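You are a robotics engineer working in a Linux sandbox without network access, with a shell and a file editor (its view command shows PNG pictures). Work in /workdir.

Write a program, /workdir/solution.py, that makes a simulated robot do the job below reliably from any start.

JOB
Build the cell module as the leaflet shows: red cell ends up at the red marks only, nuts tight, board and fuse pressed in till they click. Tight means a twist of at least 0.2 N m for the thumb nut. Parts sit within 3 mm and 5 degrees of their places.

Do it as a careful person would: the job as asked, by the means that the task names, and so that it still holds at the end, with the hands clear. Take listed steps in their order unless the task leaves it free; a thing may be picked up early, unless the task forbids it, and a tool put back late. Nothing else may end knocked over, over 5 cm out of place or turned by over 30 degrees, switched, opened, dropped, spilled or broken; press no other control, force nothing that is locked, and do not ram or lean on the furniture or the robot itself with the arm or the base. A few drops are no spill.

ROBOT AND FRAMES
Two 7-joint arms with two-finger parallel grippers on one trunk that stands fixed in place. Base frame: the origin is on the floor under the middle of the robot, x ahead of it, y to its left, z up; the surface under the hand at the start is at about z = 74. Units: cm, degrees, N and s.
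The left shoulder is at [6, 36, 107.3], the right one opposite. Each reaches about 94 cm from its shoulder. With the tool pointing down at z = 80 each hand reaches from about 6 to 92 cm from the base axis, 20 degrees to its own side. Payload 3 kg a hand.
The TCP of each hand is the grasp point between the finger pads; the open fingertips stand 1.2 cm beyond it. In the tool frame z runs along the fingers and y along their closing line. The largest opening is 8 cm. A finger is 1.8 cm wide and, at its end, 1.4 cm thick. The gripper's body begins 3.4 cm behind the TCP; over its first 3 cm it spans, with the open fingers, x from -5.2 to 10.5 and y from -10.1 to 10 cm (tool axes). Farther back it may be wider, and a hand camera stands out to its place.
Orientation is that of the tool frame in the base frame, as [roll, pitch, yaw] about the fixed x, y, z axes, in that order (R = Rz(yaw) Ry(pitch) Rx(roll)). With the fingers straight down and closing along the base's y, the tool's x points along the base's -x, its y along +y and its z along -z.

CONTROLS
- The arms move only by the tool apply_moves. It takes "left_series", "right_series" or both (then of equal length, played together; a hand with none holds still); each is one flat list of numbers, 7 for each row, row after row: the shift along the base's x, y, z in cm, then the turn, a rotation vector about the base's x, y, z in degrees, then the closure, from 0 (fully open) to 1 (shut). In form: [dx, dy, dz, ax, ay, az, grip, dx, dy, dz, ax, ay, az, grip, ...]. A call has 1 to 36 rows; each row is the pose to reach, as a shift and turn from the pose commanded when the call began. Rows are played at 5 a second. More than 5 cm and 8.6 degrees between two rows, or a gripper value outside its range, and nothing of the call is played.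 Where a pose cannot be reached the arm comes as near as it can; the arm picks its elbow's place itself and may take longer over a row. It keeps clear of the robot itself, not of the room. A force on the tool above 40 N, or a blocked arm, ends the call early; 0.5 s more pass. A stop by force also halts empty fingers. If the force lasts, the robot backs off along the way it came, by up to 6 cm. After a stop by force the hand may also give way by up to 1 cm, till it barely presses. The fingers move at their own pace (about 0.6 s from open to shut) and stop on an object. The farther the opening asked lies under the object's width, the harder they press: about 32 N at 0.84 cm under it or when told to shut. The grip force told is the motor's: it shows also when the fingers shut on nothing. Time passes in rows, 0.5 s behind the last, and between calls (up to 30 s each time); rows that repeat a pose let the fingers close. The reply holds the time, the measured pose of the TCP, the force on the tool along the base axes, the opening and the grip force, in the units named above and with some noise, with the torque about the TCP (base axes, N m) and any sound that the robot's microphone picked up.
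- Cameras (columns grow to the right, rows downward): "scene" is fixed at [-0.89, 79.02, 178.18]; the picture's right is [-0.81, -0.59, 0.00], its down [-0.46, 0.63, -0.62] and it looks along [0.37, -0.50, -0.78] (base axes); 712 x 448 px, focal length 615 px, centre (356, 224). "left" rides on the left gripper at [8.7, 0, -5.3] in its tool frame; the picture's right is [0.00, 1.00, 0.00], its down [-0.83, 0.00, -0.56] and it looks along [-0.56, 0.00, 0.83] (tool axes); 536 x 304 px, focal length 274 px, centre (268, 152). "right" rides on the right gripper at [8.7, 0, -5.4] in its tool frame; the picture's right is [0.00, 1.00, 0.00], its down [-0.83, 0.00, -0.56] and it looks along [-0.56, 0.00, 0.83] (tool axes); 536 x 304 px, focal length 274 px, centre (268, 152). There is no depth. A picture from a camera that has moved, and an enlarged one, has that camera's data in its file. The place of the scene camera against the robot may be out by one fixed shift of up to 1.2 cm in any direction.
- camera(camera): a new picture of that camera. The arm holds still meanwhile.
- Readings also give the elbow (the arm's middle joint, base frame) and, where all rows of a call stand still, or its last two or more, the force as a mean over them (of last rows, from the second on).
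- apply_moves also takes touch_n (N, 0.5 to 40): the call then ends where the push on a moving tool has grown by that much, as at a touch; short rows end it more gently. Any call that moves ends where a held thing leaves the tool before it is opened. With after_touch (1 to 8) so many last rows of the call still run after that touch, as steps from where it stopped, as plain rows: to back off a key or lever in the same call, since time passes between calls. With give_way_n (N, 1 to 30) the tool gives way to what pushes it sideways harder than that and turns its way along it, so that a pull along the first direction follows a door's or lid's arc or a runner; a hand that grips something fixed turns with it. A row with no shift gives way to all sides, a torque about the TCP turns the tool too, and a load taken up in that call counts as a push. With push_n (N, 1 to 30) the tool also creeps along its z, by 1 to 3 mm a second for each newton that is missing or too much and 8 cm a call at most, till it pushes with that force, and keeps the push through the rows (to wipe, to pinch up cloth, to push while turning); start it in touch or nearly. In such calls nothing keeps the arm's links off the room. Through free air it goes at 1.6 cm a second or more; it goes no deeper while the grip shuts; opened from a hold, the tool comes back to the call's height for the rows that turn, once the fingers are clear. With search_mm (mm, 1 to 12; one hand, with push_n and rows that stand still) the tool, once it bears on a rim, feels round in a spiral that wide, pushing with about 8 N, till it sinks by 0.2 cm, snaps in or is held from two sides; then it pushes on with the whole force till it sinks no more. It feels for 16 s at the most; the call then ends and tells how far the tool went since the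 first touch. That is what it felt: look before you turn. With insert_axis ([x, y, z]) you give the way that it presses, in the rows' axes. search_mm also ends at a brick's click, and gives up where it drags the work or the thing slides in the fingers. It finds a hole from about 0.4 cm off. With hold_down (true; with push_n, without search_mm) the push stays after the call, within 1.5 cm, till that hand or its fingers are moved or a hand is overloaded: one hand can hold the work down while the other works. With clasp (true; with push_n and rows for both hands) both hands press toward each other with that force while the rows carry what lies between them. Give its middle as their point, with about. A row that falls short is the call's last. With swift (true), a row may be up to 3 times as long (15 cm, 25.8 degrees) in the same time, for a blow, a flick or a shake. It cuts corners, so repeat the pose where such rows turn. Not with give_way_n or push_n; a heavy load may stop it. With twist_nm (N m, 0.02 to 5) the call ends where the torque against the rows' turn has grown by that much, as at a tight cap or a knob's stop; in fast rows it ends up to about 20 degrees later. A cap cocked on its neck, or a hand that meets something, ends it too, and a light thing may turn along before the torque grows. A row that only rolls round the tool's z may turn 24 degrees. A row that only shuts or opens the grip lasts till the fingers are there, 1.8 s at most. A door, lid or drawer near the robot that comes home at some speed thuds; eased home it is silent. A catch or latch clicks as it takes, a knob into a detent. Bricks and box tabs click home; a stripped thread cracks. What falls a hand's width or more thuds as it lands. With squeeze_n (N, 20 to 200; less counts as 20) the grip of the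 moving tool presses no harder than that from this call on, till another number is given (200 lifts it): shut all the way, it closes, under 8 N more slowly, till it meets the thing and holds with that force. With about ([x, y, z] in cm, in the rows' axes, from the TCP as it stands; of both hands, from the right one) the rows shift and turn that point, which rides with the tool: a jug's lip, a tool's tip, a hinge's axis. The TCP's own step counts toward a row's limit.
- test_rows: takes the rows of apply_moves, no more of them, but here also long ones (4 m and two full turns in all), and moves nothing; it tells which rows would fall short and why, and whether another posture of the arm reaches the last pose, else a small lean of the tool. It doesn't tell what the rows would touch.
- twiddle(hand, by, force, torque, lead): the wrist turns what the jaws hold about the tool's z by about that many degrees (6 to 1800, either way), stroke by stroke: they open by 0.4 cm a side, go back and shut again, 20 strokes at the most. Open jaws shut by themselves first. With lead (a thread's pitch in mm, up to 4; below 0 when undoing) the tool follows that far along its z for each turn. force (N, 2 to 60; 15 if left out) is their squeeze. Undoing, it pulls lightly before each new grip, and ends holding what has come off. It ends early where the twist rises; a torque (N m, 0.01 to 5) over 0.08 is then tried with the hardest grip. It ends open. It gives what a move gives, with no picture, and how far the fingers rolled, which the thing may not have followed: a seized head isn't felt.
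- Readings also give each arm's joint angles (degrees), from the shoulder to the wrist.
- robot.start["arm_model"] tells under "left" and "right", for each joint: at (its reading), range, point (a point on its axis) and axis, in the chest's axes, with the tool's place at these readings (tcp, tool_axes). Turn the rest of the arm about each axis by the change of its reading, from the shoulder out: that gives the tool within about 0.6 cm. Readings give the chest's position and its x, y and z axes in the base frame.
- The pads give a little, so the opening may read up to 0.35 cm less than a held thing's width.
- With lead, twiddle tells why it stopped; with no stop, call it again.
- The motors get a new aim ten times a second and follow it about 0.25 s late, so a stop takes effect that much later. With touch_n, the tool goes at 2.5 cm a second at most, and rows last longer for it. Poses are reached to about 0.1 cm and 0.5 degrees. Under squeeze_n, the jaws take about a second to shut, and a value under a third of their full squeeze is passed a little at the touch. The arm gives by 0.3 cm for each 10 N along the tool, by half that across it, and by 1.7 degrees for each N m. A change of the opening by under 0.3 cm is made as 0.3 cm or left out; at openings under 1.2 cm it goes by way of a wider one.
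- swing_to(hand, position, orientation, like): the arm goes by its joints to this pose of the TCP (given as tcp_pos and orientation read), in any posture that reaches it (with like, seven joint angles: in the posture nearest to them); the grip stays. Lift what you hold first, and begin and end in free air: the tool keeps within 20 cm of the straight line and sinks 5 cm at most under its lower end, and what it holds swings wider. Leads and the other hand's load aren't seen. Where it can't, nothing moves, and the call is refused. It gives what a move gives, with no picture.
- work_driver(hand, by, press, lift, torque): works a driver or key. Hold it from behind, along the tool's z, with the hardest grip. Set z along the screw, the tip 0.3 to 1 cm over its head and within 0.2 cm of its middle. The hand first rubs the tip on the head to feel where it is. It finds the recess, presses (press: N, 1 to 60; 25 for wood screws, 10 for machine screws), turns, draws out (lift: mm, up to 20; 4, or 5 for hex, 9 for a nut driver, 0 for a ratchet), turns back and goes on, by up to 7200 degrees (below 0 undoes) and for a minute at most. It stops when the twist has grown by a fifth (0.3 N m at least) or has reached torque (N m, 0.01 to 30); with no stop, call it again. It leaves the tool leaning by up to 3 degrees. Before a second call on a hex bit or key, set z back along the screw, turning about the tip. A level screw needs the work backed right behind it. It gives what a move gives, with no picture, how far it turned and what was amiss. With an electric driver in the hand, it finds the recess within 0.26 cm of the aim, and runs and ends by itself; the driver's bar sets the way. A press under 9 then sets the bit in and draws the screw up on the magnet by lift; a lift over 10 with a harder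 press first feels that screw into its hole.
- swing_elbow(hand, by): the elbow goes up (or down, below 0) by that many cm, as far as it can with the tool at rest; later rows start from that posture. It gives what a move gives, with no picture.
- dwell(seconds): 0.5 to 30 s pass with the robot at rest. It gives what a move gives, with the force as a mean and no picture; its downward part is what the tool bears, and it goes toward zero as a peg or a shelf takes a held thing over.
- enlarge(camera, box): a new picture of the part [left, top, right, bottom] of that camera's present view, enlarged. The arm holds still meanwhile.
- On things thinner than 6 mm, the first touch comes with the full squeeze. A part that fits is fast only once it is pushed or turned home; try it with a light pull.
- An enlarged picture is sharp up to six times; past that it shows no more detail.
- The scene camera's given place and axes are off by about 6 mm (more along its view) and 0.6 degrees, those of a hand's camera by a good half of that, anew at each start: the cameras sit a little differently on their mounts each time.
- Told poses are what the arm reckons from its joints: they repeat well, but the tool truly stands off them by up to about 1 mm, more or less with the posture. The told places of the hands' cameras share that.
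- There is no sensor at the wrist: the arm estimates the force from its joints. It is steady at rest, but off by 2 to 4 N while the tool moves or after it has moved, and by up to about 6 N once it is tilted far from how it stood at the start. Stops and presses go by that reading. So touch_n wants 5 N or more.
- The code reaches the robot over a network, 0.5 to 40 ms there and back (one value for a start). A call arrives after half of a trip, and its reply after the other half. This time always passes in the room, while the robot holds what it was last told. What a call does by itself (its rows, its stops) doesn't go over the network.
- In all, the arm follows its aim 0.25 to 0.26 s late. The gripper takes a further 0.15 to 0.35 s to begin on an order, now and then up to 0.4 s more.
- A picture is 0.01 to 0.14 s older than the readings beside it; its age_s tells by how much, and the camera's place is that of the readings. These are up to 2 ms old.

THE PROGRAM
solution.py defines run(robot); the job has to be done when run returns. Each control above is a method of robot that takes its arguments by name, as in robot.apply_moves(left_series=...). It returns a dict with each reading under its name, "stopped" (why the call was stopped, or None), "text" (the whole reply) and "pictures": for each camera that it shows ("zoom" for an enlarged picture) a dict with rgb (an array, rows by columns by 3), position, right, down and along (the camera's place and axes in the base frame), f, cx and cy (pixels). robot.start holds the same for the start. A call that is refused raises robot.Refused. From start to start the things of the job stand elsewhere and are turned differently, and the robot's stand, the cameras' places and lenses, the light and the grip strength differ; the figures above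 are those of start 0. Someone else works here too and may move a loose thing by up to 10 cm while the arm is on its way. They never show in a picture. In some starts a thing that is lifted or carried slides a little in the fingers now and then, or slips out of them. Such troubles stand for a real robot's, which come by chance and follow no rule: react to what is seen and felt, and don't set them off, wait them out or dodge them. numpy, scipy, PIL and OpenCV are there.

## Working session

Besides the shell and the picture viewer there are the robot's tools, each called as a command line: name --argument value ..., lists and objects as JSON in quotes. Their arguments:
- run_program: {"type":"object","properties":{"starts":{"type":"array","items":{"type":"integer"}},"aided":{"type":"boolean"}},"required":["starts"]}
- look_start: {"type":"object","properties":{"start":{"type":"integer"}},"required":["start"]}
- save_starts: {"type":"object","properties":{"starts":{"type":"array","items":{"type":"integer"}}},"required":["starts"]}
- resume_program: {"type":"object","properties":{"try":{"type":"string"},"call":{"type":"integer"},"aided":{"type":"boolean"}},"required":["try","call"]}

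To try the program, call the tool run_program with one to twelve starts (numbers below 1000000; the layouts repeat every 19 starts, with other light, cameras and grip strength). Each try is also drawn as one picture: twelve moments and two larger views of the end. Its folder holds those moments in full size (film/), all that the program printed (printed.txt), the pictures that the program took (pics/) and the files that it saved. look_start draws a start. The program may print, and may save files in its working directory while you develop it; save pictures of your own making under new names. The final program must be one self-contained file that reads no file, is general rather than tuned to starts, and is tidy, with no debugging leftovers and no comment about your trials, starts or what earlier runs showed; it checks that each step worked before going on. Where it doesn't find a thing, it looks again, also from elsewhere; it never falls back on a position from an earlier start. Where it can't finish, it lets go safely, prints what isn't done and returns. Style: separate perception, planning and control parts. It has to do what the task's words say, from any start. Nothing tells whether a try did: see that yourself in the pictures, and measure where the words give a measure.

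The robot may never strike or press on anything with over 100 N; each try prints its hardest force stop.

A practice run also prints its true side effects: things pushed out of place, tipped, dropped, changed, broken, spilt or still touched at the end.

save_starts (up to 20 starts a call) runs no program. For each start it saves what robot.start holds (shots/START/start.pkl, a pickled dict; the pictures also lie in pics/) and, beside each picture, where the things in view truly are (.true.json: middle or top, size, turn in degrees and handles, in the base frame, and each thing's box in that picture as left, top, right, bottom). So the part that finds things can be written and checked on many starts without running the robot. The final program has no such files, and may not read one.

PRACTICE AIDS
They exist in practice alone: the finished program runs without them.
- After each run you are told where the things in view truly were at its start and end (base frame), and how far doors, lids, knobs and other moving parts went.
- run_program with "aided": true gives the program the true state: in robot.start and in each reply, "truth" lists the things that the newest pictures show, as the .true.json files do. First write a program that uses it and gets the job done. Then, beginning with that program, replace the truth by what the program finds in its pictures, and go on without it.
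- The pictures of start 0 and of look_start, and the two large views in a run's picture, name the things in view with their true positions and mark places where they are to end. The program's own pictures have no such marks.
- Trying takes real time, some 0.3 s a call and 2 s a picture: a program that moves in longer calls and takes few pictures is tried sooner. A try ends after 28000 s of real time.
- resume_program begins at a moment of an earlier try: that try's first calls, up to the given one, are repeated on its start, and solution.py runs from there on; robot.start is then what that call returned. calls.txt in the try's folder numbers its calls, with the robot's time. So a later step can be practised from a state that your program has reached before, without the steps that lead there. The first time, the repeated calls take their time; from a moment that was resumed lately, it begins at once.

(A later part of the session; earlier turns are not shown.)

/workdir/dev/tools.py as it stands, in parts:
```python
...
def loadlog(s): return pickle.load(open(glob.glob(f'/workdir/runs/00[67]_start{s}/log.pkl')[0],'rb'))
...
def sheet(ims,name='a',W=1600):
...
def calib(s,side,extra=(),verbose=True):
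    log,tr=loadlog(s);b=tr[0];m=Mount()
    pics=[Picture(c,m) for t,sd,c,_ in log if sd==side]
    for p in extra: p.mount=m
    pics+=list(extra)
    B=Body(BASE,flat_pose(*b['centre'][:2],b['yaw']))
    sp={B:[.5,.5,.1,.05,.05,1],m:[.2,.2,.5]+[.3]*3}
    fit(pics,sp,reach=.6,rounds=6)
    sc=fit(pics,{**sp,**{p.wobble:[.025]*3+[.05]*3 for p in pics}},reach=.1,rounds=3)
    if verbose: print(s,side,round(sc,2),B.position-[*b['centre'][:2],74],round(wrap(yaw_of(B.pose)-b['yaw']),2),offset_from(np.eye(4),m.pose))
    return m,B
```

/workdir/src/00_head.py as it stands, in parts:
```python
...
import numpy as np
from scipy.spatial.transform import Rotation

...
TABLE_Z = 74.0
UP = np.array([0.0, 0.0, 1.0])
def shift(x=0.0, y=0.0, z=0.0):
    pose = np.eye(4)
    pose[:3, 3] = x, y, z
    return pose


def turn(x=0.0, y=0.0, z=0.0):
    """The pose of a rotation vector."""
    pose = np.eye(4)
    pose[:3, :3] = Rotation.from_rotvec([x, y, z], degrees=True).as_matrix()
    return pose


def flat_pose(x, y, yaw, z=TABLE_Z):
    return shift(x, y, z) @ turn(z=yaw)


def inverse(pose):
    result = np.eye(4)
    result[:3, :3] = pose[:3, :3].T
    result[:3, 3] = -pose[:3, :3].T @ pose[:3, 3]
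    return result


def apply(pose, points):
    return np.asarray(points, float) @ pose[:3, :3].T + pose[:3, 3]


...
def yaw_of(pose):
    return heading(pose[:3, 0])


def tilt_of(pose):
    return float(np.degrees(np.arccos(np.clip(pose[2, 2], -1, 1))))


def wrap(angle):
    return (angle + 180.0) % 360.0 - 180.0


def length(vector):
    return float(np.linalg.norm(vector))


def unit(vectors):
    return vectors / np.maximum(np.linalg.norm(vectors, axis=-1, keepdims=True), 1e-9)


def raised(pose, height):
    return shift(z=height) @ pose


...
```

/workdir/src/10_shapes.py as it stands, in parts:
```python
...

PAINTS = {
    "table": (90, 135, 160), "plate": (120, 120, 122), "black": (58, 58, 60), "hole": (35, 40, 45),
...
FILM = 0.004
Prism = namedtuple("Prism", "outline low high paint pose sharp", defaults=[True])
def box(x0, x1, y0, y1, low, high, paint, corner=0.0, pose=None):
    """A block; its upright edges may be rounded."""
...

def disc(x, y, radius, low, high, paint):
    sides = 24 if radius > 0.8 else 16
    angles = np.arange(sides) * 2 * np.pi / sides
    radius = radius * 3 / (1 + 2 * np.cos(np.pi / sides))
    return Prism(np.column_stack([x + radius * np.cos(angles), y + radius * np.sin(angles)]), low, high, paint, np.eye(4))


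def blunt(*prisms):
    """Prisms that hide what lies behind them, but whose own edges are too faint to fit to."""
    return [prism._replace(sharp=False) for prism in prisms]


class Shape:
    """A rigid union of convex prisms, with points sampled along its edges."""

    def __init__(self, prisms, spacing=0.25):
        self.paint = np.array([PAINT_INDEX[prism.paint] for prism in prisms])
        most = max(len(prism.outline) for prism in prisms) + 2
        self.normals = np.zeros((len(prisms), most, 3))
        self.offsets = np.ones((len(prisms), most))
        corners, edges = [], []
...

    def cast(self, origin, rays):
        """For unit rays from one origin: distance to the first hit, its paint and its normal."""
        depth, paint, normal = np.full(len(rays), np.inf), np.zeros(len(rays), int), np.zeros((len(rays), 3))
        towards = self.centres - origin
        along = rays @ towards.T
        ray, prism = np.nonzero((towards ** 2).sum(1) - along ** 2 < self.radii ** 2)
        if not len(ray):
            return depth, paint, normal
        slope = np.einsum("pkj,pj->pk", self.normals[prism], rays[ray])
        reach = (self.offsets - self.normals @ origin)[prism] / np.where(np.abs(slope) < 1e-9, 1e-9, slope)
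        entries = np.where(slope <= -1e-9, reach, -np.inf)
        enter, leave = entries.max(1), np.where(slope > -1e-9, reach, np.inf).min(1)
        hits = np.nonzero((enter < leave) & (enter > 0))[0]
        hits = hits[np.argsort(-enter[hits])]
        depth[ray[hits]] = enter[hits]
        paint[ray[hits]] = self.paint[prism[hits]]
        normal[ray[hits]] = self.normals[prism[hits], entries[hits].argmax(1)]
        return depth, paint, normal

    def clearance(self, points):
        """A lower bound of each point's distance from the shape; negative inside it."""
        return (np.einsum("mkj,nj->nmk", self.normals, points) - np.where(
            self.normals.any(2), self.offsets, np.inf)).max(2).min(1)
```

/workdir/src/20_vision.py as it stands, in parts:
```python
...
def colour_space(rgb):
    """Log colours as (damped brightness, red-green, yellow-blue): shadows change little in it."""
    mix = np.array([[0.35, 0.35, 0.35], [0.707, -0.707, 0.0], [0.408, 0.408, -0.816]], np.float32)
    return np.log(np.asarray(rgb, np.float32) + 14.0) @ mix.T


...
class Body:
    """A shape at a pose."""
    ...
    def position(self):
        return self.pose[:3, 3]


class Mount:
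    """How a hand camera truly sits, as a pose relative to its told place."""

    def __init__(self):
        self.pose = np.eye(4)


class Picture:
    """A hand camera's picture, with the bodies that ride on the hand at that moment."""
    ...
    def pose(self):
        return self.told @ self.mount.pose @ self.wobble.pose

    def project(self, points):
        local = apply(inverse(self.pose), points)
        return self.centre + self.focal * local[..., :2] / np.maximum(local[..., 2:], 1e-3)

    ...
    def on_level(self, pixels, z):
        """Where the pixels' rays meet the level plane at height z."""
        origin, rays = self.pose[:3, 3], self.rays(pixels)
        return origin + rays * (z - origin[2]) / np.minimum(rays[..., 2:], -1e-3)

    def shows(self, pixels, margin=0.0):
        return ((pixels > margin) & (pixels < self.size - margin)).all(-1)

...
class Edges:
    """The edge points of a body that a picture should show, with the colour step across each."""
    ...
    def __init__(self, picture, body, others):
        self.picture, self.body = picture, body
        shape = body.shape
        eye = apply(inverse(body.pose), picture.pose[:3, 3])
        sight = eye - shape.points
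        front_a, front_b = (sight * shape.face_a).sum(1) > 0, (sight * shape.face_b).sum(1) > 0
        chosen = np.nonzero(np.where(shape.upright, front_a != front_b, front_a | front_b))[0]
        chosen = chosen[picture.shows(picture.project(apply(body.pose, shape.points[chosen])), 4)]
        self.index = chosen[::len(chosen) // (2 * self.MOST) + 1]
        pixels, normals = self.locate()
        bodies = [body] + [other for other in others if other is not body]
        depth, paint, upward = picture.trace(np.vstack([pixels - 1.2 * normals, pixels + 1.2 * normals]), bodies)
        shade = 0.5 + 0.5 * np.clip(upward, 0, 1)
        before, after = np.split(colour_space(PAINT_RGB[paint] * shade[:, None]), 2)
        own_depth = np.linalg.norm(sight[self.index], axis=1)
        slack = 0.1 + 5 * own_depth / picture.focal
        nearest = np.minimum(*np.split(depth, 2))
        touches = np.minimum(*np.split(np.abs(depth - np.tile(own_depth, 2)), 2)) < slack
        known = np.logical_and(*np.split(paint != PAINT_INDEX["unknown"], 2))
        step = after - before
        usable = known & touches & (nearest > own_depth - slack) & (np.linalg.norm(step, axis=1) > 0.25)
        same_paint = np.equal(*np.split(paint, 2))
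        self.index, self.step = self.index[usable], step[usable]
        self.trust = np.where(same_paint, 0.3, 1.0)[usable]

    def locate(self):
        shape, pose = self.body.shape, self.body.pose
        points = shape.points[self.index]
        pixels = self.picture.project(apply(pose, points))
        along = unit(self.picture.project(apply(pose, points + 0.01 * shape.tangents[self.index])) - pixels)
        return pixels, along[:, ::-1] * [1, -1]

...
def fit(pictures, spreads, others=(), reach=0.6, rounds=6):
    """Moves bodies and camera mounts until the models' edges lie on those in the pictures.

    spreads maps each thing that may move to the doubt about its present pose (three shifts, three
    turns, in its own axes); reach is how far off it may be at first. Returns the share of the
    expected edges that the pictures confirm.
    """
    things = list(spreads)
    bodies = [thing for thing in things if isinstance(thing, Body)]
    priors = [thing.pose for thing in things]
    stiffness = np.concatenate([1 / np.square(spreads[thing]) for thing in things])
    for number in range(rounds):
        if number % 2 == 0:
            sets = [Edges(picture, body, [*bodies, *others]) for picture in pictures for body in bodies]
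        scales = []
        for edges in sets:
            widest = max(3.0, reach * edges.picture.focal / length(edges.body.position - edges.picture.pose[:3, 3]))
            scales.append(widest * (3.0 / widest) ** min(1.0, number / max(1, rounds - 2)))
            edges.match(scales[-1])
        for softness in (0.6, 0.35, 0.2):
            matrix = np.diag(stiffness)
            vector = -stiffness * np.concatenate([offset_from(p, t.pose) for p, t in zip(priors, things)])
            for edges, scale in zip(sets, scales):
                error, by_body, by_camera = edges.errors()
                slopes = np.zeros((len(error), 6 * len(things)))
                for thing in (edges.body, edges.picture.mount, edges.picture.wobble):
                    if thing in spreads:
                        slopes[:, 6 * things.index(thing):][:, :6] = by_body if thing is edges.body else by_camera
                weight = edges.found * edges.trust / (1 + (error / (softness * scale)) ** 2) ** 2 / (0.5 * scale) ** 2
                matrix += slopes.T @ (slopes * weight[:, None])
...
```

View /workdir/v/a.png

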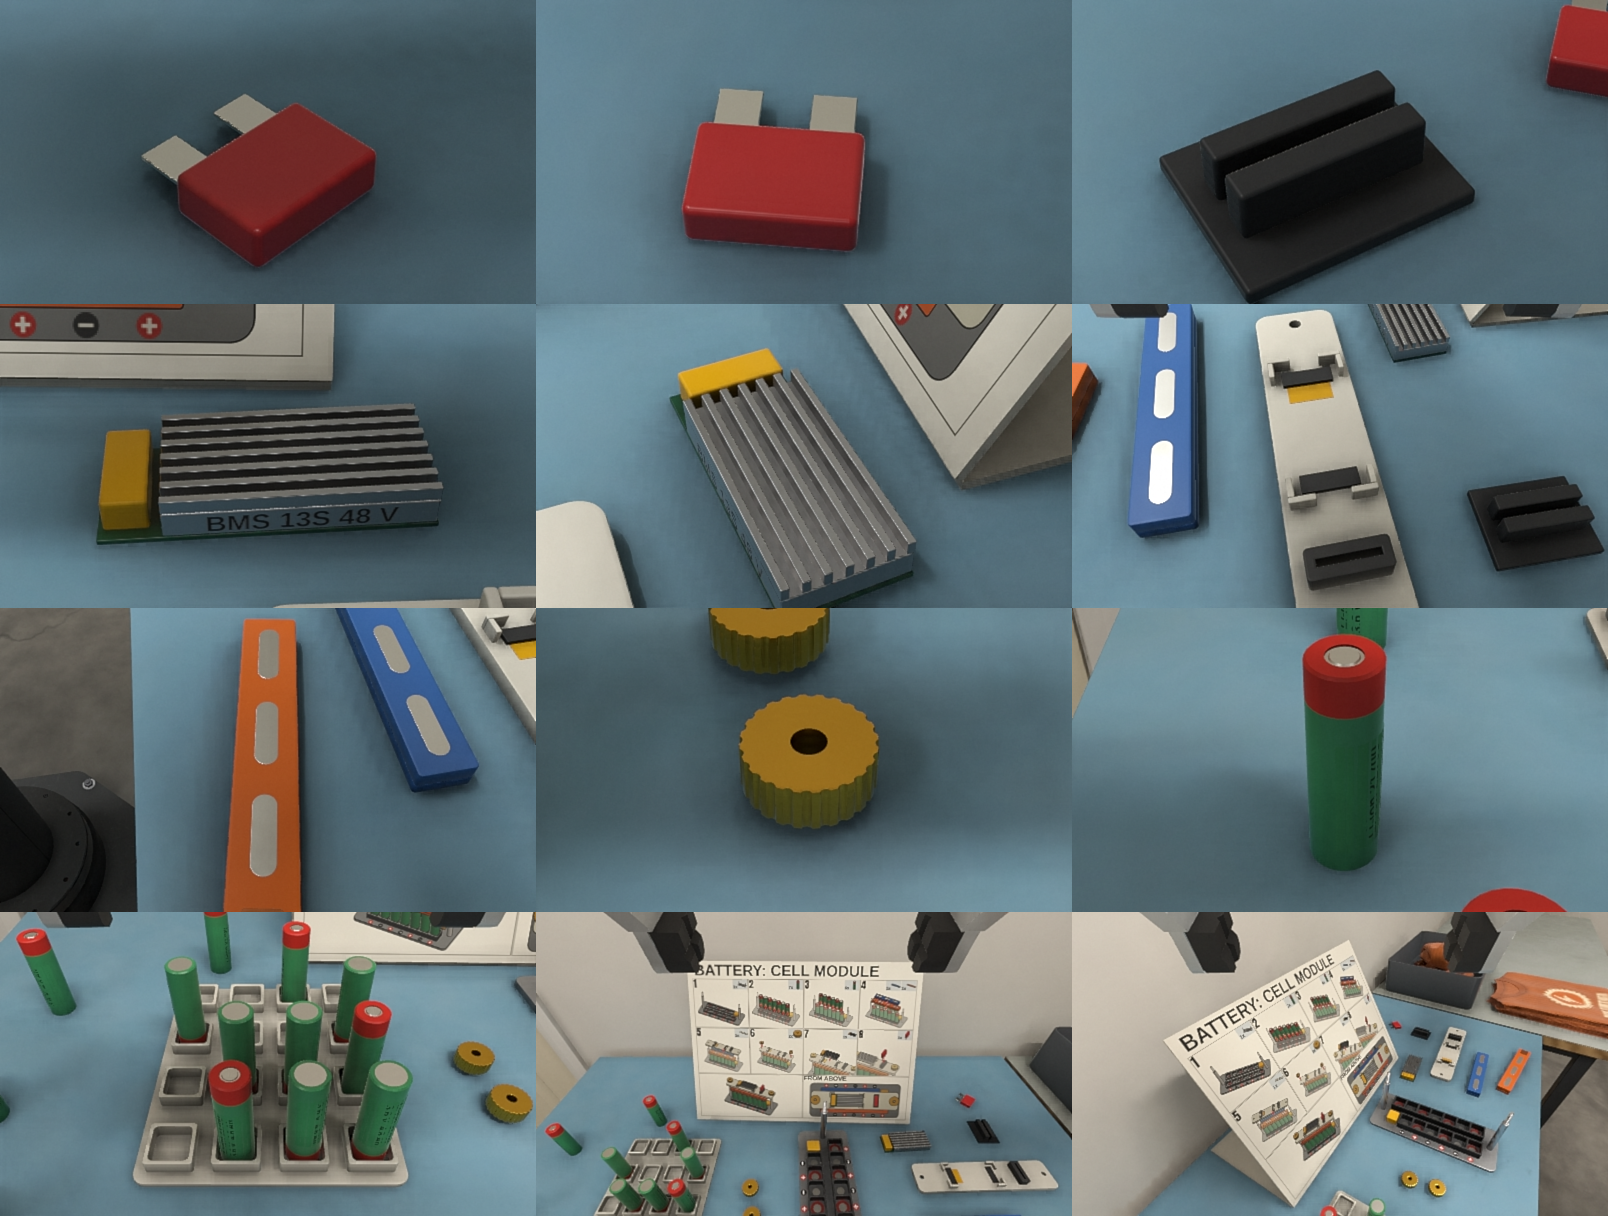

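```bash
cd /workdir; python3 - <<'E'
import re
p='src/10_shapes.py';s=open(p).read()
a=s.index('PAINTS = {');b=s.index('FILM =')
s=s[:a]+'''# Colour in even light, and how far its log brightness and its hue may stray.
PAINTS = {
    "table": ((90, 135, 160), 0.55, 0.11), "plate": ((120, 120, 122), 0.40, 0.11),
    "black": ((52, 52, 54), 0.45, 0.14), "wall": ((48, 48, 50), 0.45, 0.16), "hole": ((35, 40, 45), 0.50, 0.20),
    "red": ((175, 45, 42), 0.55, 0.30), "green": ((50, 120, 72), 0.55, 0.17), "pcb": ((25, 75, 45), 0.50, 0.20),
    "silver": ((175, 175, 172), 0.50, 0.14), "steel": ((130, 135, 140), 0.80, 0.16), "fins": ((95, 95, 98), 0.50, 0.11),
    "yellow": ((205, 155, 35), 0.55, 0.30), "brass": ((170, 130, 35), 0.65, 0.28),
    "orange": ((210, 105, 48), 0.45, 0.20), "copper": ((215, 130, 85), 0.50, 0.25), "blue": ((42, 78, 150), 0.45, 0.17),
    "white": ((190, 190, 180), 0.35, 0.11), "tray": ((150, 150, 145), 0.40, 0.11), "rim": ((140, 140, 135), 0.55, 0.11),
    "paper": ((185, 180, 168), 0.45, 0.13), "unknown": ((100, 100, 100), 9.0, 9.0),
}
PAINT_INDEX = {name: index for index, name in enumerate(PAINTS)}
PAINT_RGB = np.array([paint[0] for paint in PAINTS.values()], float)
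VAGUE = np.isin(list(PAINTS), ["wall", "steel", "rim", "unknown"])  # no edge is fitted beside these
'''+s[b:]
s=s.replace('''def disc(x, y, radius, low, high, paint):''','''def disc(x, y, radius, low, high, paint):''')
a=s.index('class Shape:');b=s.index('    def cast(')
s=s[:a]+'''def strung(start, end, spacing):
    count = max(1, round(length(end - start) / spacing))
    return start + (end - start) * (np.arange(count)[:, None] + 0.5) / count


class Shape:
    """A rigid union of convex prisms, with points sampled along its edges."""

    def __init__(self, prisms, spacing=0.25):
        self.prisms = prisms
        self.paint = np.array([PAINT_INDEX[prism.paint] for prism in prisms])
        self.solid = np.array([prism.high - prism.low > 0.05 for prism in prisms])
        most = max(len(prism.outline) for prism in prisms) + 2
        self.normals = np.zeros((len(prisms), most, 3))
        self.offsets = np.full((len(prisms), most), 1e6)
        corners, edges, wire = [], [], []
        for index, prism in enumerate(prisms):
            count = len(prism.outline)
            low, high = (apply(prism.pose, np.column_stack([prism.outline, np.full(count, z)]))
                         for z in (prism.low, prism.high))
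            up = prism.pose[:3, 2]
            sides = unit(np.cross(np.roll(low, -1, 0) - low, up))
            self.normals[index, :count + 2] = np.vstack([sides, up, -up])
            self.offsets[index, :count + 2] = np.append((sides * low).sum(1), [up @ high[0], -up @ low[0]])
            corners.append(np.vstack([low, high]))
            own = [(high[i - 1], high[i], up, sides[i - 1], False) for i in range(count)]
            if self.solid[index]:
                own += [(low[i - 1], low[i], -up, sides[i - 1], False) for i in range(count)]
                own += [(low[i], high[i], sides[i - 1], sides[i], True) for i in range(count)]
                wire += [corners[-1]] + [strung(start, end, 0.7) for start, end, *_ in own]
            if prism.sharp and not VAGUE[self.paint[index]]:
                edges += own
        self.wire = np.vstack(wire)
        self.low, self.high = self.wire.min(0), self.wire.max(0)
        self.bounds = np.array(list(itertools.product(*zip(self.low, self.high))))
        self.radius = np.linalg.norm(self.wire, axis=1).max()
        self.centres = np.array([(c.min(0) + c.max(0)) / 2 for c in corners])
        self.radii = np.array([np.linalg.norm(c - m, axis=1).max() for c, m in zip(corners, self.centres)])
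        self.edges = edges
        samples = [(point, unit(end - start), *faces) for start, end, *faces in edges
                   for point in strung(start, end, spacing)]
        if samples:
            self.points, self.tangents, self.face_a, self.face_b, self.upright = map(np.array, zip(*samples))

'''+s[b:]
a=s.index('    def clearance(')
s=s[:a]+'''    def clearance(self, points, most):
        """A lower bound of the nearest point's distance from the shape, up to most; negative inside it."""
        points = points[((points > self.low - most) & (points < self.high + most)).all(1)]
        near = np.linalg.norm(points[:, None] - self.centres, axis=2) < self.radii + most
        point, prism = np.nonzero(near & self.solid)
        heights = np.einsum("pkj,pj->pk", self.normals[prism], points[point]) - self.offsets[prism]
        return heights.max(1).min(initial=most)
'''
open(p,'w').write(s)

p='src/20_vision.py';s=open(p).read()
s=s.replace('''        slack = 0.1 + 5 * own_depth / picture.focal
''','''        slack = 0.1 + 5 * own_depth / picture.focal + 0.6 * shape.upright[self.index]
''').replace('''known = np.logical_and(*np.split(paint != PAINT_INDEX["unknown"], 2))''','''known = ~np.logical_or(*np.split(VAGUE[paint], 2))''')
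open(p,'w').write(s)
E
cat > src/12_parts.py <<'E'


PITCH, ROW_Y, POCKET_FLOOR, POCKET_RIM = 2.48, 1.955, 0.6, 2.0
STUD_X, SHOULDER_Z, STUD_TOP = 10.22, 8.6, 10.8
CELL_LENGTH, CELL_RADIUS = 7.0, 1.05
STRIP_HEIGHT, STRIP_SKIRT, STRIP_WIDTH = 1.4, 0.4, 2.7
BAR_HEIGHT, BAR_WIDTH, BOARD_X, PAD_TOP, HOLDER_X, HOLDER_TOP = 0.8, 4.8, -2.0, 1.08, 5.62, 2.05
NUT_HEIGHT, NUT_RADIUS = 1.2, 1.3
FUSE_WIDTH, FUSE_HEIGHT, FUSE_THICKNESS, BLADE_LENGTH = 2.9, 2.0, 0.9, 1.2
TRAY_FLOOR, STAND_TOP = 0.4, 1.56

Pocket = namedtuple("Pocket", "x y red_up")
POCKETS = [Pocket((place - 3) * PITCH, y, place % 2 == 0)
           for y, count in ((-ROW_Y, 7), (ROW_Y, 6)) for place in range(count)]


def base_prisms():
    """x runs toward the end with the yellow key, and the key is on the short row's side."""
    prisms = [box(-11.61, 11.61, -4.64, 4.64, 0.0, POCKET_FLOOR, "plate", corner=1.0),
              box(6.44, 8.48, 0.935, 2.975, POCKET_FLOOR, 2.0, "yellow", corner=0.12)]
    inner, outer = 1.14, 1.36
    for x, y, red_up in POCKETS:
        prisms += [disc(x, y, 0.62, 0.66, 0.67, "plate"),
                   disc(x, np.sign(y) * 3.95, 0.49, POCKET_FLOOR, POCKET_FLOOR + FILM, "red" if red_up else "black"),
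                   box(x + inner, x + outer, y - inner, y + inner, POCKET_FLOOR, POCKET_RIM, "wall")]
        prisms += blunt(disc(x, y, 1.03, 0.64, 0.65, "red" if red_up else "wall"))
    for y, last in ((-ROW_Y, 3 * PITCH), (ROW_Y, 2 * PITCH)):
        first = -3 * PITCH
        prisms += [box(first - outer, last + outer, y - outer, y - inner, POCKET_FLOOR, POCKET_RIM, "wall"),
                   box(first - outer, last + outer, y + inner, y + outer, POCKET_FLOOR, POCKET_RIM, "wall"),
                   box(first - outer, first - inner, y - inner, y + inner, POCKET_FLOOR, POCKET_RIM, "wall")]
    for x in (-STUD_X, STUD_X):
        prisms += [disc(x, 0, 0.53, POCKET_FLOOR, SHOULDER_Z, "steel"), disc(x, 0, 0.32, SHOULDER_Z, STUD_TOP, "steel")]
    return prisms


def cell_prisms():
    """The origin is the cell's middle, and z points to its red end."""
    return [disc(0, 0, CELL_RADIUS, -3.46, 2.29, "green"), disc(0, 0, CELL_RADIUS, 2.29, 3.43, "red"),
            disc(0, 0, 0.85, -3.5, -3.44, "silver"), *blunt(disc(0, 0, 0.5, 3.43, 3.5, "silver"))]


def strip_prisms(half, first_link, paint):
    prisms = [box(-half, half, -STRIP_WIDTH / 2, STRIP_WIDTH / 2, STRIP_SKIRT, STRIP_HEIGHT - 0.04, paint, corner=0.1),
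              *blunt(box(0.05 - half, half - 0.05, -1.3, 1.3, 0.0, STRIP_SKIRT, paint))]
    for x in first_link + 2 * PITCH * np.arange(3):
        prisms.append(box(x - 1.76, x + 1.76, -0.52, 0.52, STRIP_HEIGHT - 0.04, STRIP_HEIGHT, "silver", corner=0.51))
    return prisms


def long_strip_prisms():
    """x points away from the end with the copper square."""
    square = box(-8.3, -6.6, -0.85, 0.85, STRIP_HEIGHT - 0.04, STRIP_HEIGHT, "copper")
    return strip_prisms(8.8, -1.5 * PITCH, "orange") + blunt(square)


def bar_prisms():
    """x points to the end with the fuse holder."""
    top = BAR_HEIGHT
    prisms = [box(-11.3, 11.3, -BAR_WIDTH / 2, BAR_WIDTH / 2, 0.0, top, "white", corner=0.78),
              box(-5.9, -4.95, -1.4, 1.4, top, PAD_TOP, "black"), box(0.92, 1.9, -1.4, 1.4, top, PAD_TOP, "black"),
              box(-4.95, -3.83, -1.17, 1.17, top, top + FILM, "yellow"),
              box(HOLDER_X - 0.67, HOLDER_X + 0.67, -1.78, 1.78, top, HOLDER_TOP, "black", corner=0.15),
              box(HOLDER_X - 0.157, HOLDER_X + 0.157, -1.34, 1.34, HOLDER_TOP, HOLDER_TOP + FILM, "hole")]
    prisms += [disc(x, 0, 0.35, top, top + FILM, "hole") for x in (-STUD_X, STUD_X)]
    for along, across in itertools.product((-1, 1), repeat=2):
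        for (x0, x1), (y0, y1) in (((4.26, 4.56), (0.8, 2.05)), ((3.2, 4.26), (1.75, 2.05))):
            prisms += blunt(box(*sorted(BOARD_X + along * np.array([x0, x1])), *sorted([across * y0, across * y1]),
                                top, 1.68, "white"))
    return prisms


def board_prisms():
    """x points away from the yellow connector."""
    return [box(-4.2, 4.2, -1.65, 1.65, 0.0, 0.16, "pcb"), box(-3.98, -2.86, -1.49, 1.49, 0.16, 1.08, "yellow", corner=0.08),
            box(-2.57, 4.1, -1.57, 1.57, 0.16, 1.3, "fins")]


def fuse_prisms():
    """The origin is where the blades leave the body; they point along -z."""
    return [box(-1.43, 1.43, -0.44, 0.44, 0.03, FUSE_HEIGHT - 0.03, "red", corner=0.1),
            box(0.46, 1.24, -0.04, 0.04, -BLADE_LENGTH, 0.03, "silver"),
            box(-1.24, -0.46, -0.04, 0.04, -BLADE_LENGTH, 0.03, "silver")]


def stand_prisms():
    """The slot for the fuse runs along x."""
    return [box(-2.49, 2.49, -1.97, 1.97, 0.0, 0.35, "black"),
            box(-1.97, 1.97, 0.21, 0.88, 0.35, STAND_TOP, "black"), box(-1.97, 1.97, -0.88, -0.21, 0.35, STAND_TOP, "black")]


def nut_prisms():
    return [disc(0, 0, NUT_RADIUS - 0.02, 0.0, NUT_HEIGHT, "brass"), disc(0, 0, 0.33, NUT_HEIGHT, NUT_HEIGHT + FILM, "hole")]


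def tray_prisms():
    prisms = [box(-9.74, 9.74, -8.23, 8.23, 0.0, TRAY_FLOOR, "tray", corner=0.6)]
    for x, y in itertools.product(np.arange(-7.5, 8, 5), np.arange(-6, 7, 4)):
        prisms += [box(x + a, x + b, y + c, y + d, TRAY_FLOOR, 1.5, "rim") for a, b, c, d in
                   ((-1.45, 1.45, -1.45, -1.15), (-1.45, 1.45, 1.15, 1.45), (-1.45, -1.15, -1.15, 1.15), (1.15, 1.45, -1.15, 1.15))]
    return prisms


def leaflet_prisms():
    """The origin is the middle of its foot, and it leans back toward x."""
    return [box(0.0, 0.3, -21.1, 21.1, 0.15, 31.5, "paper", pose=turn(y=29.5)),
            box(0.3, 15.0, -21.1, 21.1, 0.0, 0.3, "unknown")]


class Kind:
    """A sort of thing: its shape, how many there are, and the turns in which it can rest.

    symmetry is the smallest turn about its own z that leaves it the same; 0 stands for any turn.
    """

    def __init__(self, name, prisms, count=1, symmetry=360, rests=(), spacing=0.2):
        self.name, self.count, self.symmetry = name, count, symmetry
        self.shape = Shape(prisms, spacing)
        self.rests = [raised(rest, -apply(rest, self.shape.wire)[:, 2].min()) for rest in (np.eye(4), *rests)]


LEAFLET = Kind("leaflet", leaflet_prisms(), spacing=0.5)
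BASE = Kind("base", base_prisms(), spacing=0.25)
TRAY = Kind("tray", tray_prisms(), symmetry=180, spacing=0.4)
BAR = Kind("clamp bar", bar_prisms())
LONG_STRIP = Kind("long strip", long_strip_prisms())
SHORT_STRIP = Kind("short strip", strip_prisms(7.55, -2 * PITCH, "blue"), symmetry=180)
CELL = Kind("cell", cell_prisms(), count=len(POCKETS), symmetry=0, rests=[turn(x=180), turn(y=90)])
BOARD = Kind("board", board_prisms(), spacing=0.15)
STAND = Kind("fuse stand", stand_prisms(), symmetry=180, spacing=0.12)
FUSE = Kind("fuse", fuse_prisms(), symmetry=180, rests=[turn(x=90)], spacing=0.1)
NUT = Kind("nut", nut_prisms(), count=2, symmetry=0, spacing=0.12)


def hand_prisms(opening, margin):
    """The gripper in its tool frame. The margin widens everything behind the fingers."""
    def grown(x0, x1, y0, y1, low, high, corner=0.0, margin=margin):
        return box(x0 - margin, x1 + margin, y0 - margin, y1 + margin, low - margin, high + margin, "unknown", corner)

    prisms = [grown(-2.2, 2.2, -10.1, 10.1, -8.0, -3.4, corner=1.2), grown(-3.2, 3.2, -9.6, 9.6, -10.5, -6.4, corner=2.5),
              grown(-5.2, -2.2, -1.8, 1.8, -10.0, -4.55), grown(2.2, 7.5, -1.2, 1.2, -8.5, -5.5),
              grown(7.5, 10.5, -2.2, 2.2, -7.8, -4.3), disc(0, 0, 5.5 + 2 * margin, -28.0, -10.5, "unknown")]
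    outline = np.array([(0.0, 1.2), (0.0, -3.4), (2.6, -3.4), (2.6, -2.2), (1.4, -0.5), (1.4, 1.2)])
    for side in (1, -1):
        across = turn(z=90 * side) @ shift(x=opening / 2) @ turn(x=90)
        prisms += [Prism(outline[[0, 1, 2, 3, 4]] * 1.0, -0.9, 0.9, "unknown", across),
                   Prism(np.array([(0.0, 1.2), (0.0, -0.5), (1.4, -0.5), (1.4, 1.2)]), -0.9, 0.9, "unknown", across)]
    return prisms
E
cat > /tmp/t.py <<'E'
exec(open('/workdir/dev/tools.py').read())
for k in (LEAFLET,BASE,TRAY,BAR,CELL,FUSE,NUT): print(k.name,len(k.shape.prisms),len(k.shape.wire),len(k.shape.points),[r[2,3].round(2) for r in k.rests])
h=Shape(hand_prisms(3,0));print(h.low,h.high,len(h.wire))
for p in ([0,2,0],[0,-2,0],[0,0,0],[0,3.5,-2.5],[0,3.5,0]): print(p,h.clearance(np.array([p],float),2))
E
time python3 /tmp/t.py
```

```text
leaflet 2 768 592 [np.float64(0.02)]
base 64 1984 1128 [np.float64(0.0)]
tray 65 2440 376 [np.float64(0.0)]
clamp bar 16 580 1058 [np.float64(0.0)]
cell 4 632 1008 [np.float64(3.5), np.float64(3.5), np.float64(1.06)]
fuse 3 172 632 [np.float64(1.2), np.float64(0.44)]
nut 2 144 400 [np.float64(0.0)]
[ -5.532 -10.1   -28.   ] [10.5 10.1  1.2] 1698
[0, 2, 0] -0.5
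[0, -2, 0] -0.5
[0, 0, 0] 1.5
[0, 3.5, -2.5] -0.5999999999999996
[0, 3.5, 0] 0.5999999999999996
real	0m0.375s
user	0m0.526s
sys	0m0.048s
```

```bash
cd /workdir; cat > src/30_survey.py <<'E'


# ======================================================================================
# Perception: finding the things on the table
# ======================================================================================

GRID = 3.0  # map cells in a cm
MAP_LOW, MAP_HIGH = np.array([12.0, -80.0]), np.array([105.0, 70.0])
ON_TABLE = [0.6, 0.6, 0.05, 0.3, 0.3, 6.0]  # the doubt about a thing that was found on the map


class Thing(Body):
    def __init__(self, kind, pose):
        super().__init__(kind.shape, pose)
        self.kind = kind


def likeness(colours, paint):
    """From 1 for the paint's own colour down to 0 for one that it cannot show."""
    rgb, brightness, hue = PAINTS[paint]
    if paint == "unknown":
        return np.full(colours.shape[:-1], 0.4, np.float32)
    return np.exp(-0.5 * np.square((colours - colour_space(rgb)) / np.float32([brightness, hue, hue])).sum(-1))


def balanced(picture):
    """The picture's colours with the light's strength and cast taken out, going by the table."""
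    colours = picture.colours[::4, ::4].reshape(-1, 3)
    nominal = colour_space(PAINTS["table"][0])
    table = nominal
    for width in (0.2, 0.12, 0.1):
        alike = np.linalg.norm(colours[:, 1:] - table[1:], axis=1) < width
        if alike.mean() < 0.03:
            return picture.colours
        table = np.median(colours[alike], axis=0)
    return picture.colours - table + nominal


class Canvas:
    """A picture, with how well the things drawn into it so far explain each of its pixels."""

    def __init__(self, picture):
        self.picture, self.colours, self.eye = picture, balanced(picture), picture.pose[:3, 3]
        self.pixels = np.dstack(np.meshgrid(*(np.arange(count) + 0.5 for count in picture.size)))
        self.rays = picture.rays(self.pixels)
        self.depth = (TABLE_Z - self.eye[2]) / np.minimum(self.rays[..., 2], -1e-3)
        self.explained = likeness(self.colours, "table")
        self.open = np.ones(self.depth.shape, np.float32)
        for rider in picture.riders:
            self.draw(rider, screen=True)

    def render(self, body):
        """The pixels where the body would show, with its depth and its likeness there."""
        corners = self.picture.project(apply(body.pose, body.shape.bounds))
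        low, high = (np.clip(end, 0, self.picture.size).astype(int) for end in (corners.min(0), corners.max(0) + 1))
        rows, columns = (grid.ravel() for grid in np.mgrid[low[1]:high[1], low[0]:high[0]])
        back = inverse(body.pose)
        depth, paint, _ = body.shape.cast(apply(back, self.eye), self.rays[rows, columns] @ back[:3, :3].T)
        front = depth < self.depth[rows, columns]
        where, paint = (rows[front], columns[front]), paint[front]
        alike = np.zeros(len(paint), np.float32)
        for index in np.unique(paint):
            alike[paint == index] = likeness(self.colours[where][paint == index], list(PAINTS)[index])
        return where, depth[front], alike

    def draw(self, body, screen=False):
        """Adds a body. Nothing is searched for where a screen shows."""
        where, depth, alike = self.render(body)
        self.depth[where], self.explained[where] = depth, alike
        if screen:
            self.open[where], self.explained[where] = 0.0, np.maximum(alike, 0.3)


def gain(canvases, body):
    """How much better its pixels are explained with the body than without, on average."""
    total, count = 0.0, 0
    for canvas in canvases:
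        where, _, alike = canvas.render(body)
        total, count = total + (alike - canvas.explained[where]).sum(), count + len(alike)
    return total / max(count, 100)


class Finder:
    """Searches a top view, made of several pictures, for things that those drawn so far leave unexplained."""

    def __init__(self, pictures):
        self.pictures, self.canvases, self.drawn = pictures, [Canvas(picture) for picture in pictures], []
        self.low, self.high = MAP_LOW, MAP_HIGH

    def top_view(self, images, height):
        """The mean of one image for each picture, laid flat at a height over the table; rows run along y."""
        xs, ys = np.meshgrid(*(np.arange(low, high, 1 / GRID) for low, high in zip(self.low, self.high)))
        points = np.dstack([xs, ys, np.full_like(xs, TABLE_Z + height)])
        total, weight = 0.0, 0.0
        for canvas, image in zip(self.canvases, images):
            where = (canvas.picture.project(points) - 0.5).astype(np.float32)
            total = total + cv2.remap(image * canvas.open, where, None, cv2.INTER_LINEAR)
            weight = weight + cv2.remap(canvas.open, where, None, cv2.INTER_LINEAR)
        return total / np.maximum(weight, 1.0)

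    def find_table(self):
        """Narrows the search to the table top, and gives its near right and far left corners."""
        seen = (self.top_view([canvas.explained for canvas in self.canvases], 0.0) > 0.3).astype(np.uint8)
        seen = cv2.morphologyEx(seen, cv2.MORPH_OPEN, np.ones((5, 5), np.uint8))
        count, _, stats, _ = cv2.connectedComponentsWithStats(seen)
        pieces = stats[1:count][stats[1:count, cv2.CC_STAT_AREA] > 150 * GRID ** 2]
        if not len(pieces):
            raise Lost("the table")
        self.low, self.high = (self.low + corner / GRID for corner in
                               (pieces[:, :2].min(0), (pieces[:, :2] + pieces[:, 2:4]).max(0)))
        for canvas in self.canvases:
            spots = canvas.picture.on_level(canvas.pixels, TABLE_Z)[..., :2]
            canvas.explained[((spots < self.low) | (spots > self.high)).any(-1)] = 0.3
        return self.low, self.high

    def add(self, body, screen=False):
        self.drawn.append(body)
        for canvas in self.canvases:
            canvas.draw(body, screen)

    def candidates(self, kind, rest, most):
        """The poses at which the kind's top view, resting in that way, fits best."""
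        layers = top_layers(kind, rest)
        views = [self.top_view([likeness(canvas.colours, paint) - canvas.explained for canvas in self.canvases], height)
                 for paint, height, _ in layers]
        size = len(layers[0][2])
        span = 360 if tilt_of(rest) % 180 > 1 else kind.symmetry
        yaws = np.arange(0, max(span, 1), min(15.0, np.degrees(0.8 / kind.shape.radius)))
        if kind is LEAFLET:
            yaws = np.arange(-12.0, 13.0, 2.0)
        scores = []
        for yaw in yaws:
            spin = cv2.getRotationMatrix2D((size // 2, size // 2), -yaw, 1.0)
            scores.append(sum(cv2.filter2D(view, -1, cv2.warpAffine(mask, spin, (size, size)), borderType=cv2.BORDER_CONSTANT)
                              for view, (_, _, mask) in zip(views, layers)))
        scores = np.array(scores)
        peaks = np.argwhere((scores == maximum_filter(scores, 5, mode="wrap")) & (scores > 0.08))
        peaks = peaks[np.argsort(-scores[tuple(peaks.T)])][:most]
        return [flat_pose(*(self.low + np.array([column, row]) / GRID), yaws[turned]) @ rest for turned, row, column in peaks]

    def find(self, kind, count, floor=lambda pose: 0.0):
        """Up to count things of a kind. floor gives the height of what lies under a pose."""
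        choice = [Thing(kind, raised(pose, floor(pose)))
                  for rest in kind.rests for pose in self.candidates(kind, rest, 2 * count + 2)]
        found, fitted = [], set()
        gains = {thing: gain(self.canvases, thing) for thing in choice}
        while gains and len(found) < count:
            thing = max(gains, key=lambda one: gains[one] + 0.1 * (one not in fitted))
            if gains[thing] < (LEAST_GAIN if thing in fitted else LEAST_GAIN / 2):
                del gains[thing]
            elif thing not in fitted:
                fitted.add(thing)
                fit(self.pictures, {thing: doubt(thing.pose, ON_TABLE)}, self.drawn, reach=0.6, rounds=4)
                gains[thing] = gain(self.canvases, thing)
            else:
                found.append(thing)
                self.add(thing, screen=kind is LEAFLET)
                thing.gain = gains.pop(thing)
                for other in gains:
                    if length(other.position - thing.position) < 12 and len(found) < count:
                        gains[other] = gain(self.canvases, other) * (separation(other, thing) > -0.5)
        return found


LEAST_GAIN = 0.15


def top_layers(kind, rest):
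    """The kind as seen from above: a paint, a height and a weight mask for each layer.

    A last layer rings it and counts against it, so that a part is not found inside a larger patch of its colour.
    """
    reach = int(np.linalg.norm(apply(rest, kind.shape.wire)[:, :2], axis=1).max() * GRID) + 4
    xs, ys = np.mgrid[-reach:reach + 1, -reach:reach + 1][::-1] / GRID
    back, eye = inverse(rest), 1000 * UP
    rays = unit(np.column_stack([xs.ravel(), ys.ravel(), np.zeros(xs.size)]) - eye)
    depth, paints, _ = kind.shape.cast(apply(back, eye), rays @ back[:3, :3].T)
    covered = np.isfinite(depth).reshape(xs.shape)
    heights = np.where(covered, (eye[2] + np.nan_to_num(depth, posinf=0) * rays[:, 2]).reshape(xs.shape), np.inf)
    paints, layers = paints.reshape(xs.shape), []
    for paint, level in itertools.product(np.unique(paints[covered]), np.arange(0, 7.5, 1.5)):
        mask = (paints == paint) & (heights >= level) & (heights < level + 1.5)
        if mask.sum() > 0.01 * covered.sum():
            layers.append((list(PAINTS)[paint], heights[mask].mean(), mask))
    if kind is CELL and heights.min() > 3:
        layers += [("green", height, covered & (np.hypot(xs, ys) < 0.8)) for height in (2.2, 3.5, 4.8)]
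    area = sum(mask.sum() for _, _, mask in layers)
    main, height, _ = max(layers, key=lambda layer: layer[2].sum())
    ring = cv2.dilate(covered.astype(np.uint8), np.ones((7, 7), np.uint8)).astype(bool) & ~covered
    layers = [(paint, height, np.float32(mask / area)) for paint, height, mask in layers]
    return layers + [(main, min(height, 1.0) if kind is LEAFLET else height, np.float32(-0.3 * ring / ring.sum()))]
E
python3 - <<'E'
p='/workdir/src/20_vision.py';s=open(p).read()
s=s.replace('''class Mount:''','''def separation(first, second, most=1.0):
    """The gap between two bodies, up to most; negative where they overlap."""
    if length(first.position - second.position) > first.shape.radius + second.shape.radius + most:
        return most
    return min(one.shape.clearance(apply(inverse(one.pose) @ other.pose, other.shape.wire), most)
               for one, other in ((first, second), (second, first)))


def doubt(pose, spreads):
    """Spreads along and about the base axes as a covariance of steps in the pose's own axes."""
    axes = np.kron(np.eye(2), pose[:3, :3])
    return axes.T @ np.diag(np.square(spreads)) @ axes


class Lost(Exception):
    """Something is not where it was last seen."""


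class Mount:''')
s=s.replace('''    stiffness = np.concatenate([1 / np.square(spreads[thing]) for thing in things])
''','''    stiffness = block_diag(*(np.linalg.inv(spread if np.ndim(spread) == 2 else np.diag(np.square(spread)))
                             for spread in spreads.values()))
''').replace('''            matrix = np.diag(stiffness)
            vector = -stiffness * np''','''            matrix = stiffness.copy()
            vector = -stiffness @ np''')
open(p,'w').write(s)
p='/workdir/src/00_head.py';s=open(p).read()
s=s.replace('from scipy.spatial','from scipy.linalg import block_diag\nfrom scipy.ndimage import maximum_filter\nfrom scipy.spatial')
open(p,'w').write(s)
p='/workdir/dev/tools.py';s=open(p).read()
s=s.replace('Body(BASE,','Body(BASE.shape,')
s+='''
def toolpose(r,side):
    T=shift(*r[side+'_tcp_pos']);T[:3,:3]=Rotation.from_euler('xyz',r[side+'_orientation'],degrees=True).as_matrix();return T
def wire(pic,bodies,sc=2,col=(0,255,0),im=None):
    if im is None: im=cv2.resize(pic.rgb[...,::-1],None,fx=sc,fy=sc,interpolation=cv2.INTER_CUBIC)
    for b in bodies:
        if not hasattr(b.shape,'points'): px=pic.project(apply(b.pose,b.shape.wire))
        else: px=Edges(pic,b,bodies).locate()[0]
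        for p in px[pic.shows(px)]: im[int(p[1]*sc),int(p[0]*sc)]=col
    return im
'''
open(p,'w').write(s)
E
cat > dev/t_survey.py <<'E'
exec(open('/workdir/dev/tools.py').read())
HAND=Shape(hand_prisms(8,0)[6:])
def survey(s,show=False):
    log,tr=loadlog(s);M={'left':Mount(),'right':Mount()};t0=time.time()
    pics=[Picture(c,M[sd],[Body(HAND,toolpose(r,sd))]) for t,sd,c,r in log if t=='s']
    F=Finder(pics);lo,hi=F.find_table();out={}
    for k in (LEAFLET,BASE,TRAY,BAR,LONG_STRIP,SHORT_STRIP,CELL,BOARD,STAND,FUSE,NUT):
        t=time.time()
        def floor(p):
            if k is CELL and out[TRAY]:
                q=apply(inverse(out[TRAY][0].pose),p[:3,3]);return TRAY_FLOOR*(abs(q[0])<9.7 and abs(q[1])<8.2)
            return 0
        out[k]=F.find(k,k.count,floor)
        if k is BASE:
            fit(pics,{out[k][0]:ON_TABLE,out[LEAFLET][0]:ON_TABLE,**{m:[.2,.2,.5,.3,.3,.3] for m in M.values()}},reach=.6)
            F=Finder(pics);F.find_table();F.add(out[LEAFLET][0],True);F.add(out[k][0])
        if show: print(k.name,round(time.time()-t,1),[(*x.position[:2].round(1).tolist(),round(yaw_of(x.pose)),round(tilt_of(x.pose)),round(float(x.gain),2)) for x in out[k]])
    cells=np.array([t['centre'] for t in tr if 'cell' in t['name']]);got=np.array([c.position for c in out[CELL]])
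    d=np.linalg.norm(cells[:,None]-got,axis=2).min(1)
    print(s,lo.round(),hi.round(),'t%.0f'%(time.time()-t0),'cells',len(got),'up',sum(tilt_of(c.pose)<30 for c in out[CELL]),'dn',sum(tilt_of(c.pose)>150 for c in out[CELL]),'err',np.sort(d)[-2:].round(1),'yaw',round(wrap(yaw_of(out[BASE][0].pose)-tr[0]['yaw'])),
          ' '.join('%s%d:%.2f'%(k.name[:2],len(v),min([x.gain for x in v],default=0)) for k,v in out.items()))
    return pics,F,out
if __name__=='__main__':
    ss=list(map(int,sys.argv[1:]));ims=[]
    for s in ss:
        pics,F,out=survey(s,len(ss)==1)
        if len(ss)==1: sheet([wire(p,F.drawn+p.riders,1.5)[::-1,::-1] for p in pics],W=1700)
E
python3 dev/t_survey.py 0
```

```text
leaflet 0.8 [(64.9, 0.5, 0, 0, 0.47)]
base 3.0 [(49.5, 2.4, -89, 0, 0.38)]
tray 0.6 [(44.4, 28.5, 13, 0, 0.41)]
clamp bar 1.3 [(44.7, -22.2, -89, 0, 0.57)]
long strip 0.8 [(30.2, -1.9, -97, 0, 0.33)]
short strip 0.3 [(34.2, -21.7, 92, 0, 0.24)]
cell 1.3 [(54.9, 17.1, 101, 90, 0.54), (52.2, 28.3, 0, 0, 0.33), (48.3, 23.3, 0, 180, 0.3), (38.4, 21.0, 0, 180, 0.28), (50.3, 36.2, 1, 0, 0.28), (42.4, 26.1, 0, 180, 0.26), (46.3, 31.1, 0, 0, 0.23), (29.9, 31.4, 1, 0, 0.23), (36.1, 12.1, 2, 0, 0.22), (45.4, 35.1, 0, 180, 0.22), (60.8, 10.6, 0, 180, 0.19)]
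board 0.5 [(61.8, -8.3, -89, 0, 0.39)]
fuse stand 0.3 [(58.9, -27.6, -1, 0, 0.33)]
fuse 0.4 [(57.6, -25.4, -175, 90, 0.41)]
nut 0.1 [(65.9, -28.0, 0, 0, 0.3), (39.7, 5.8, 1, 0, 0.28)]
0 [ 28. -51.] [78. 53.] t10 cells 11 up 5 dn 5 err [4.1 6.3] yaw 0 le1:0.47 ba1:0.38 tr1:0.41 cl1:0.57 lo1:0.33 sh1:0.24 ce11:0.19 bo1:0.39 fu1:0.33 fu1:0.41 nu2:0.28
```

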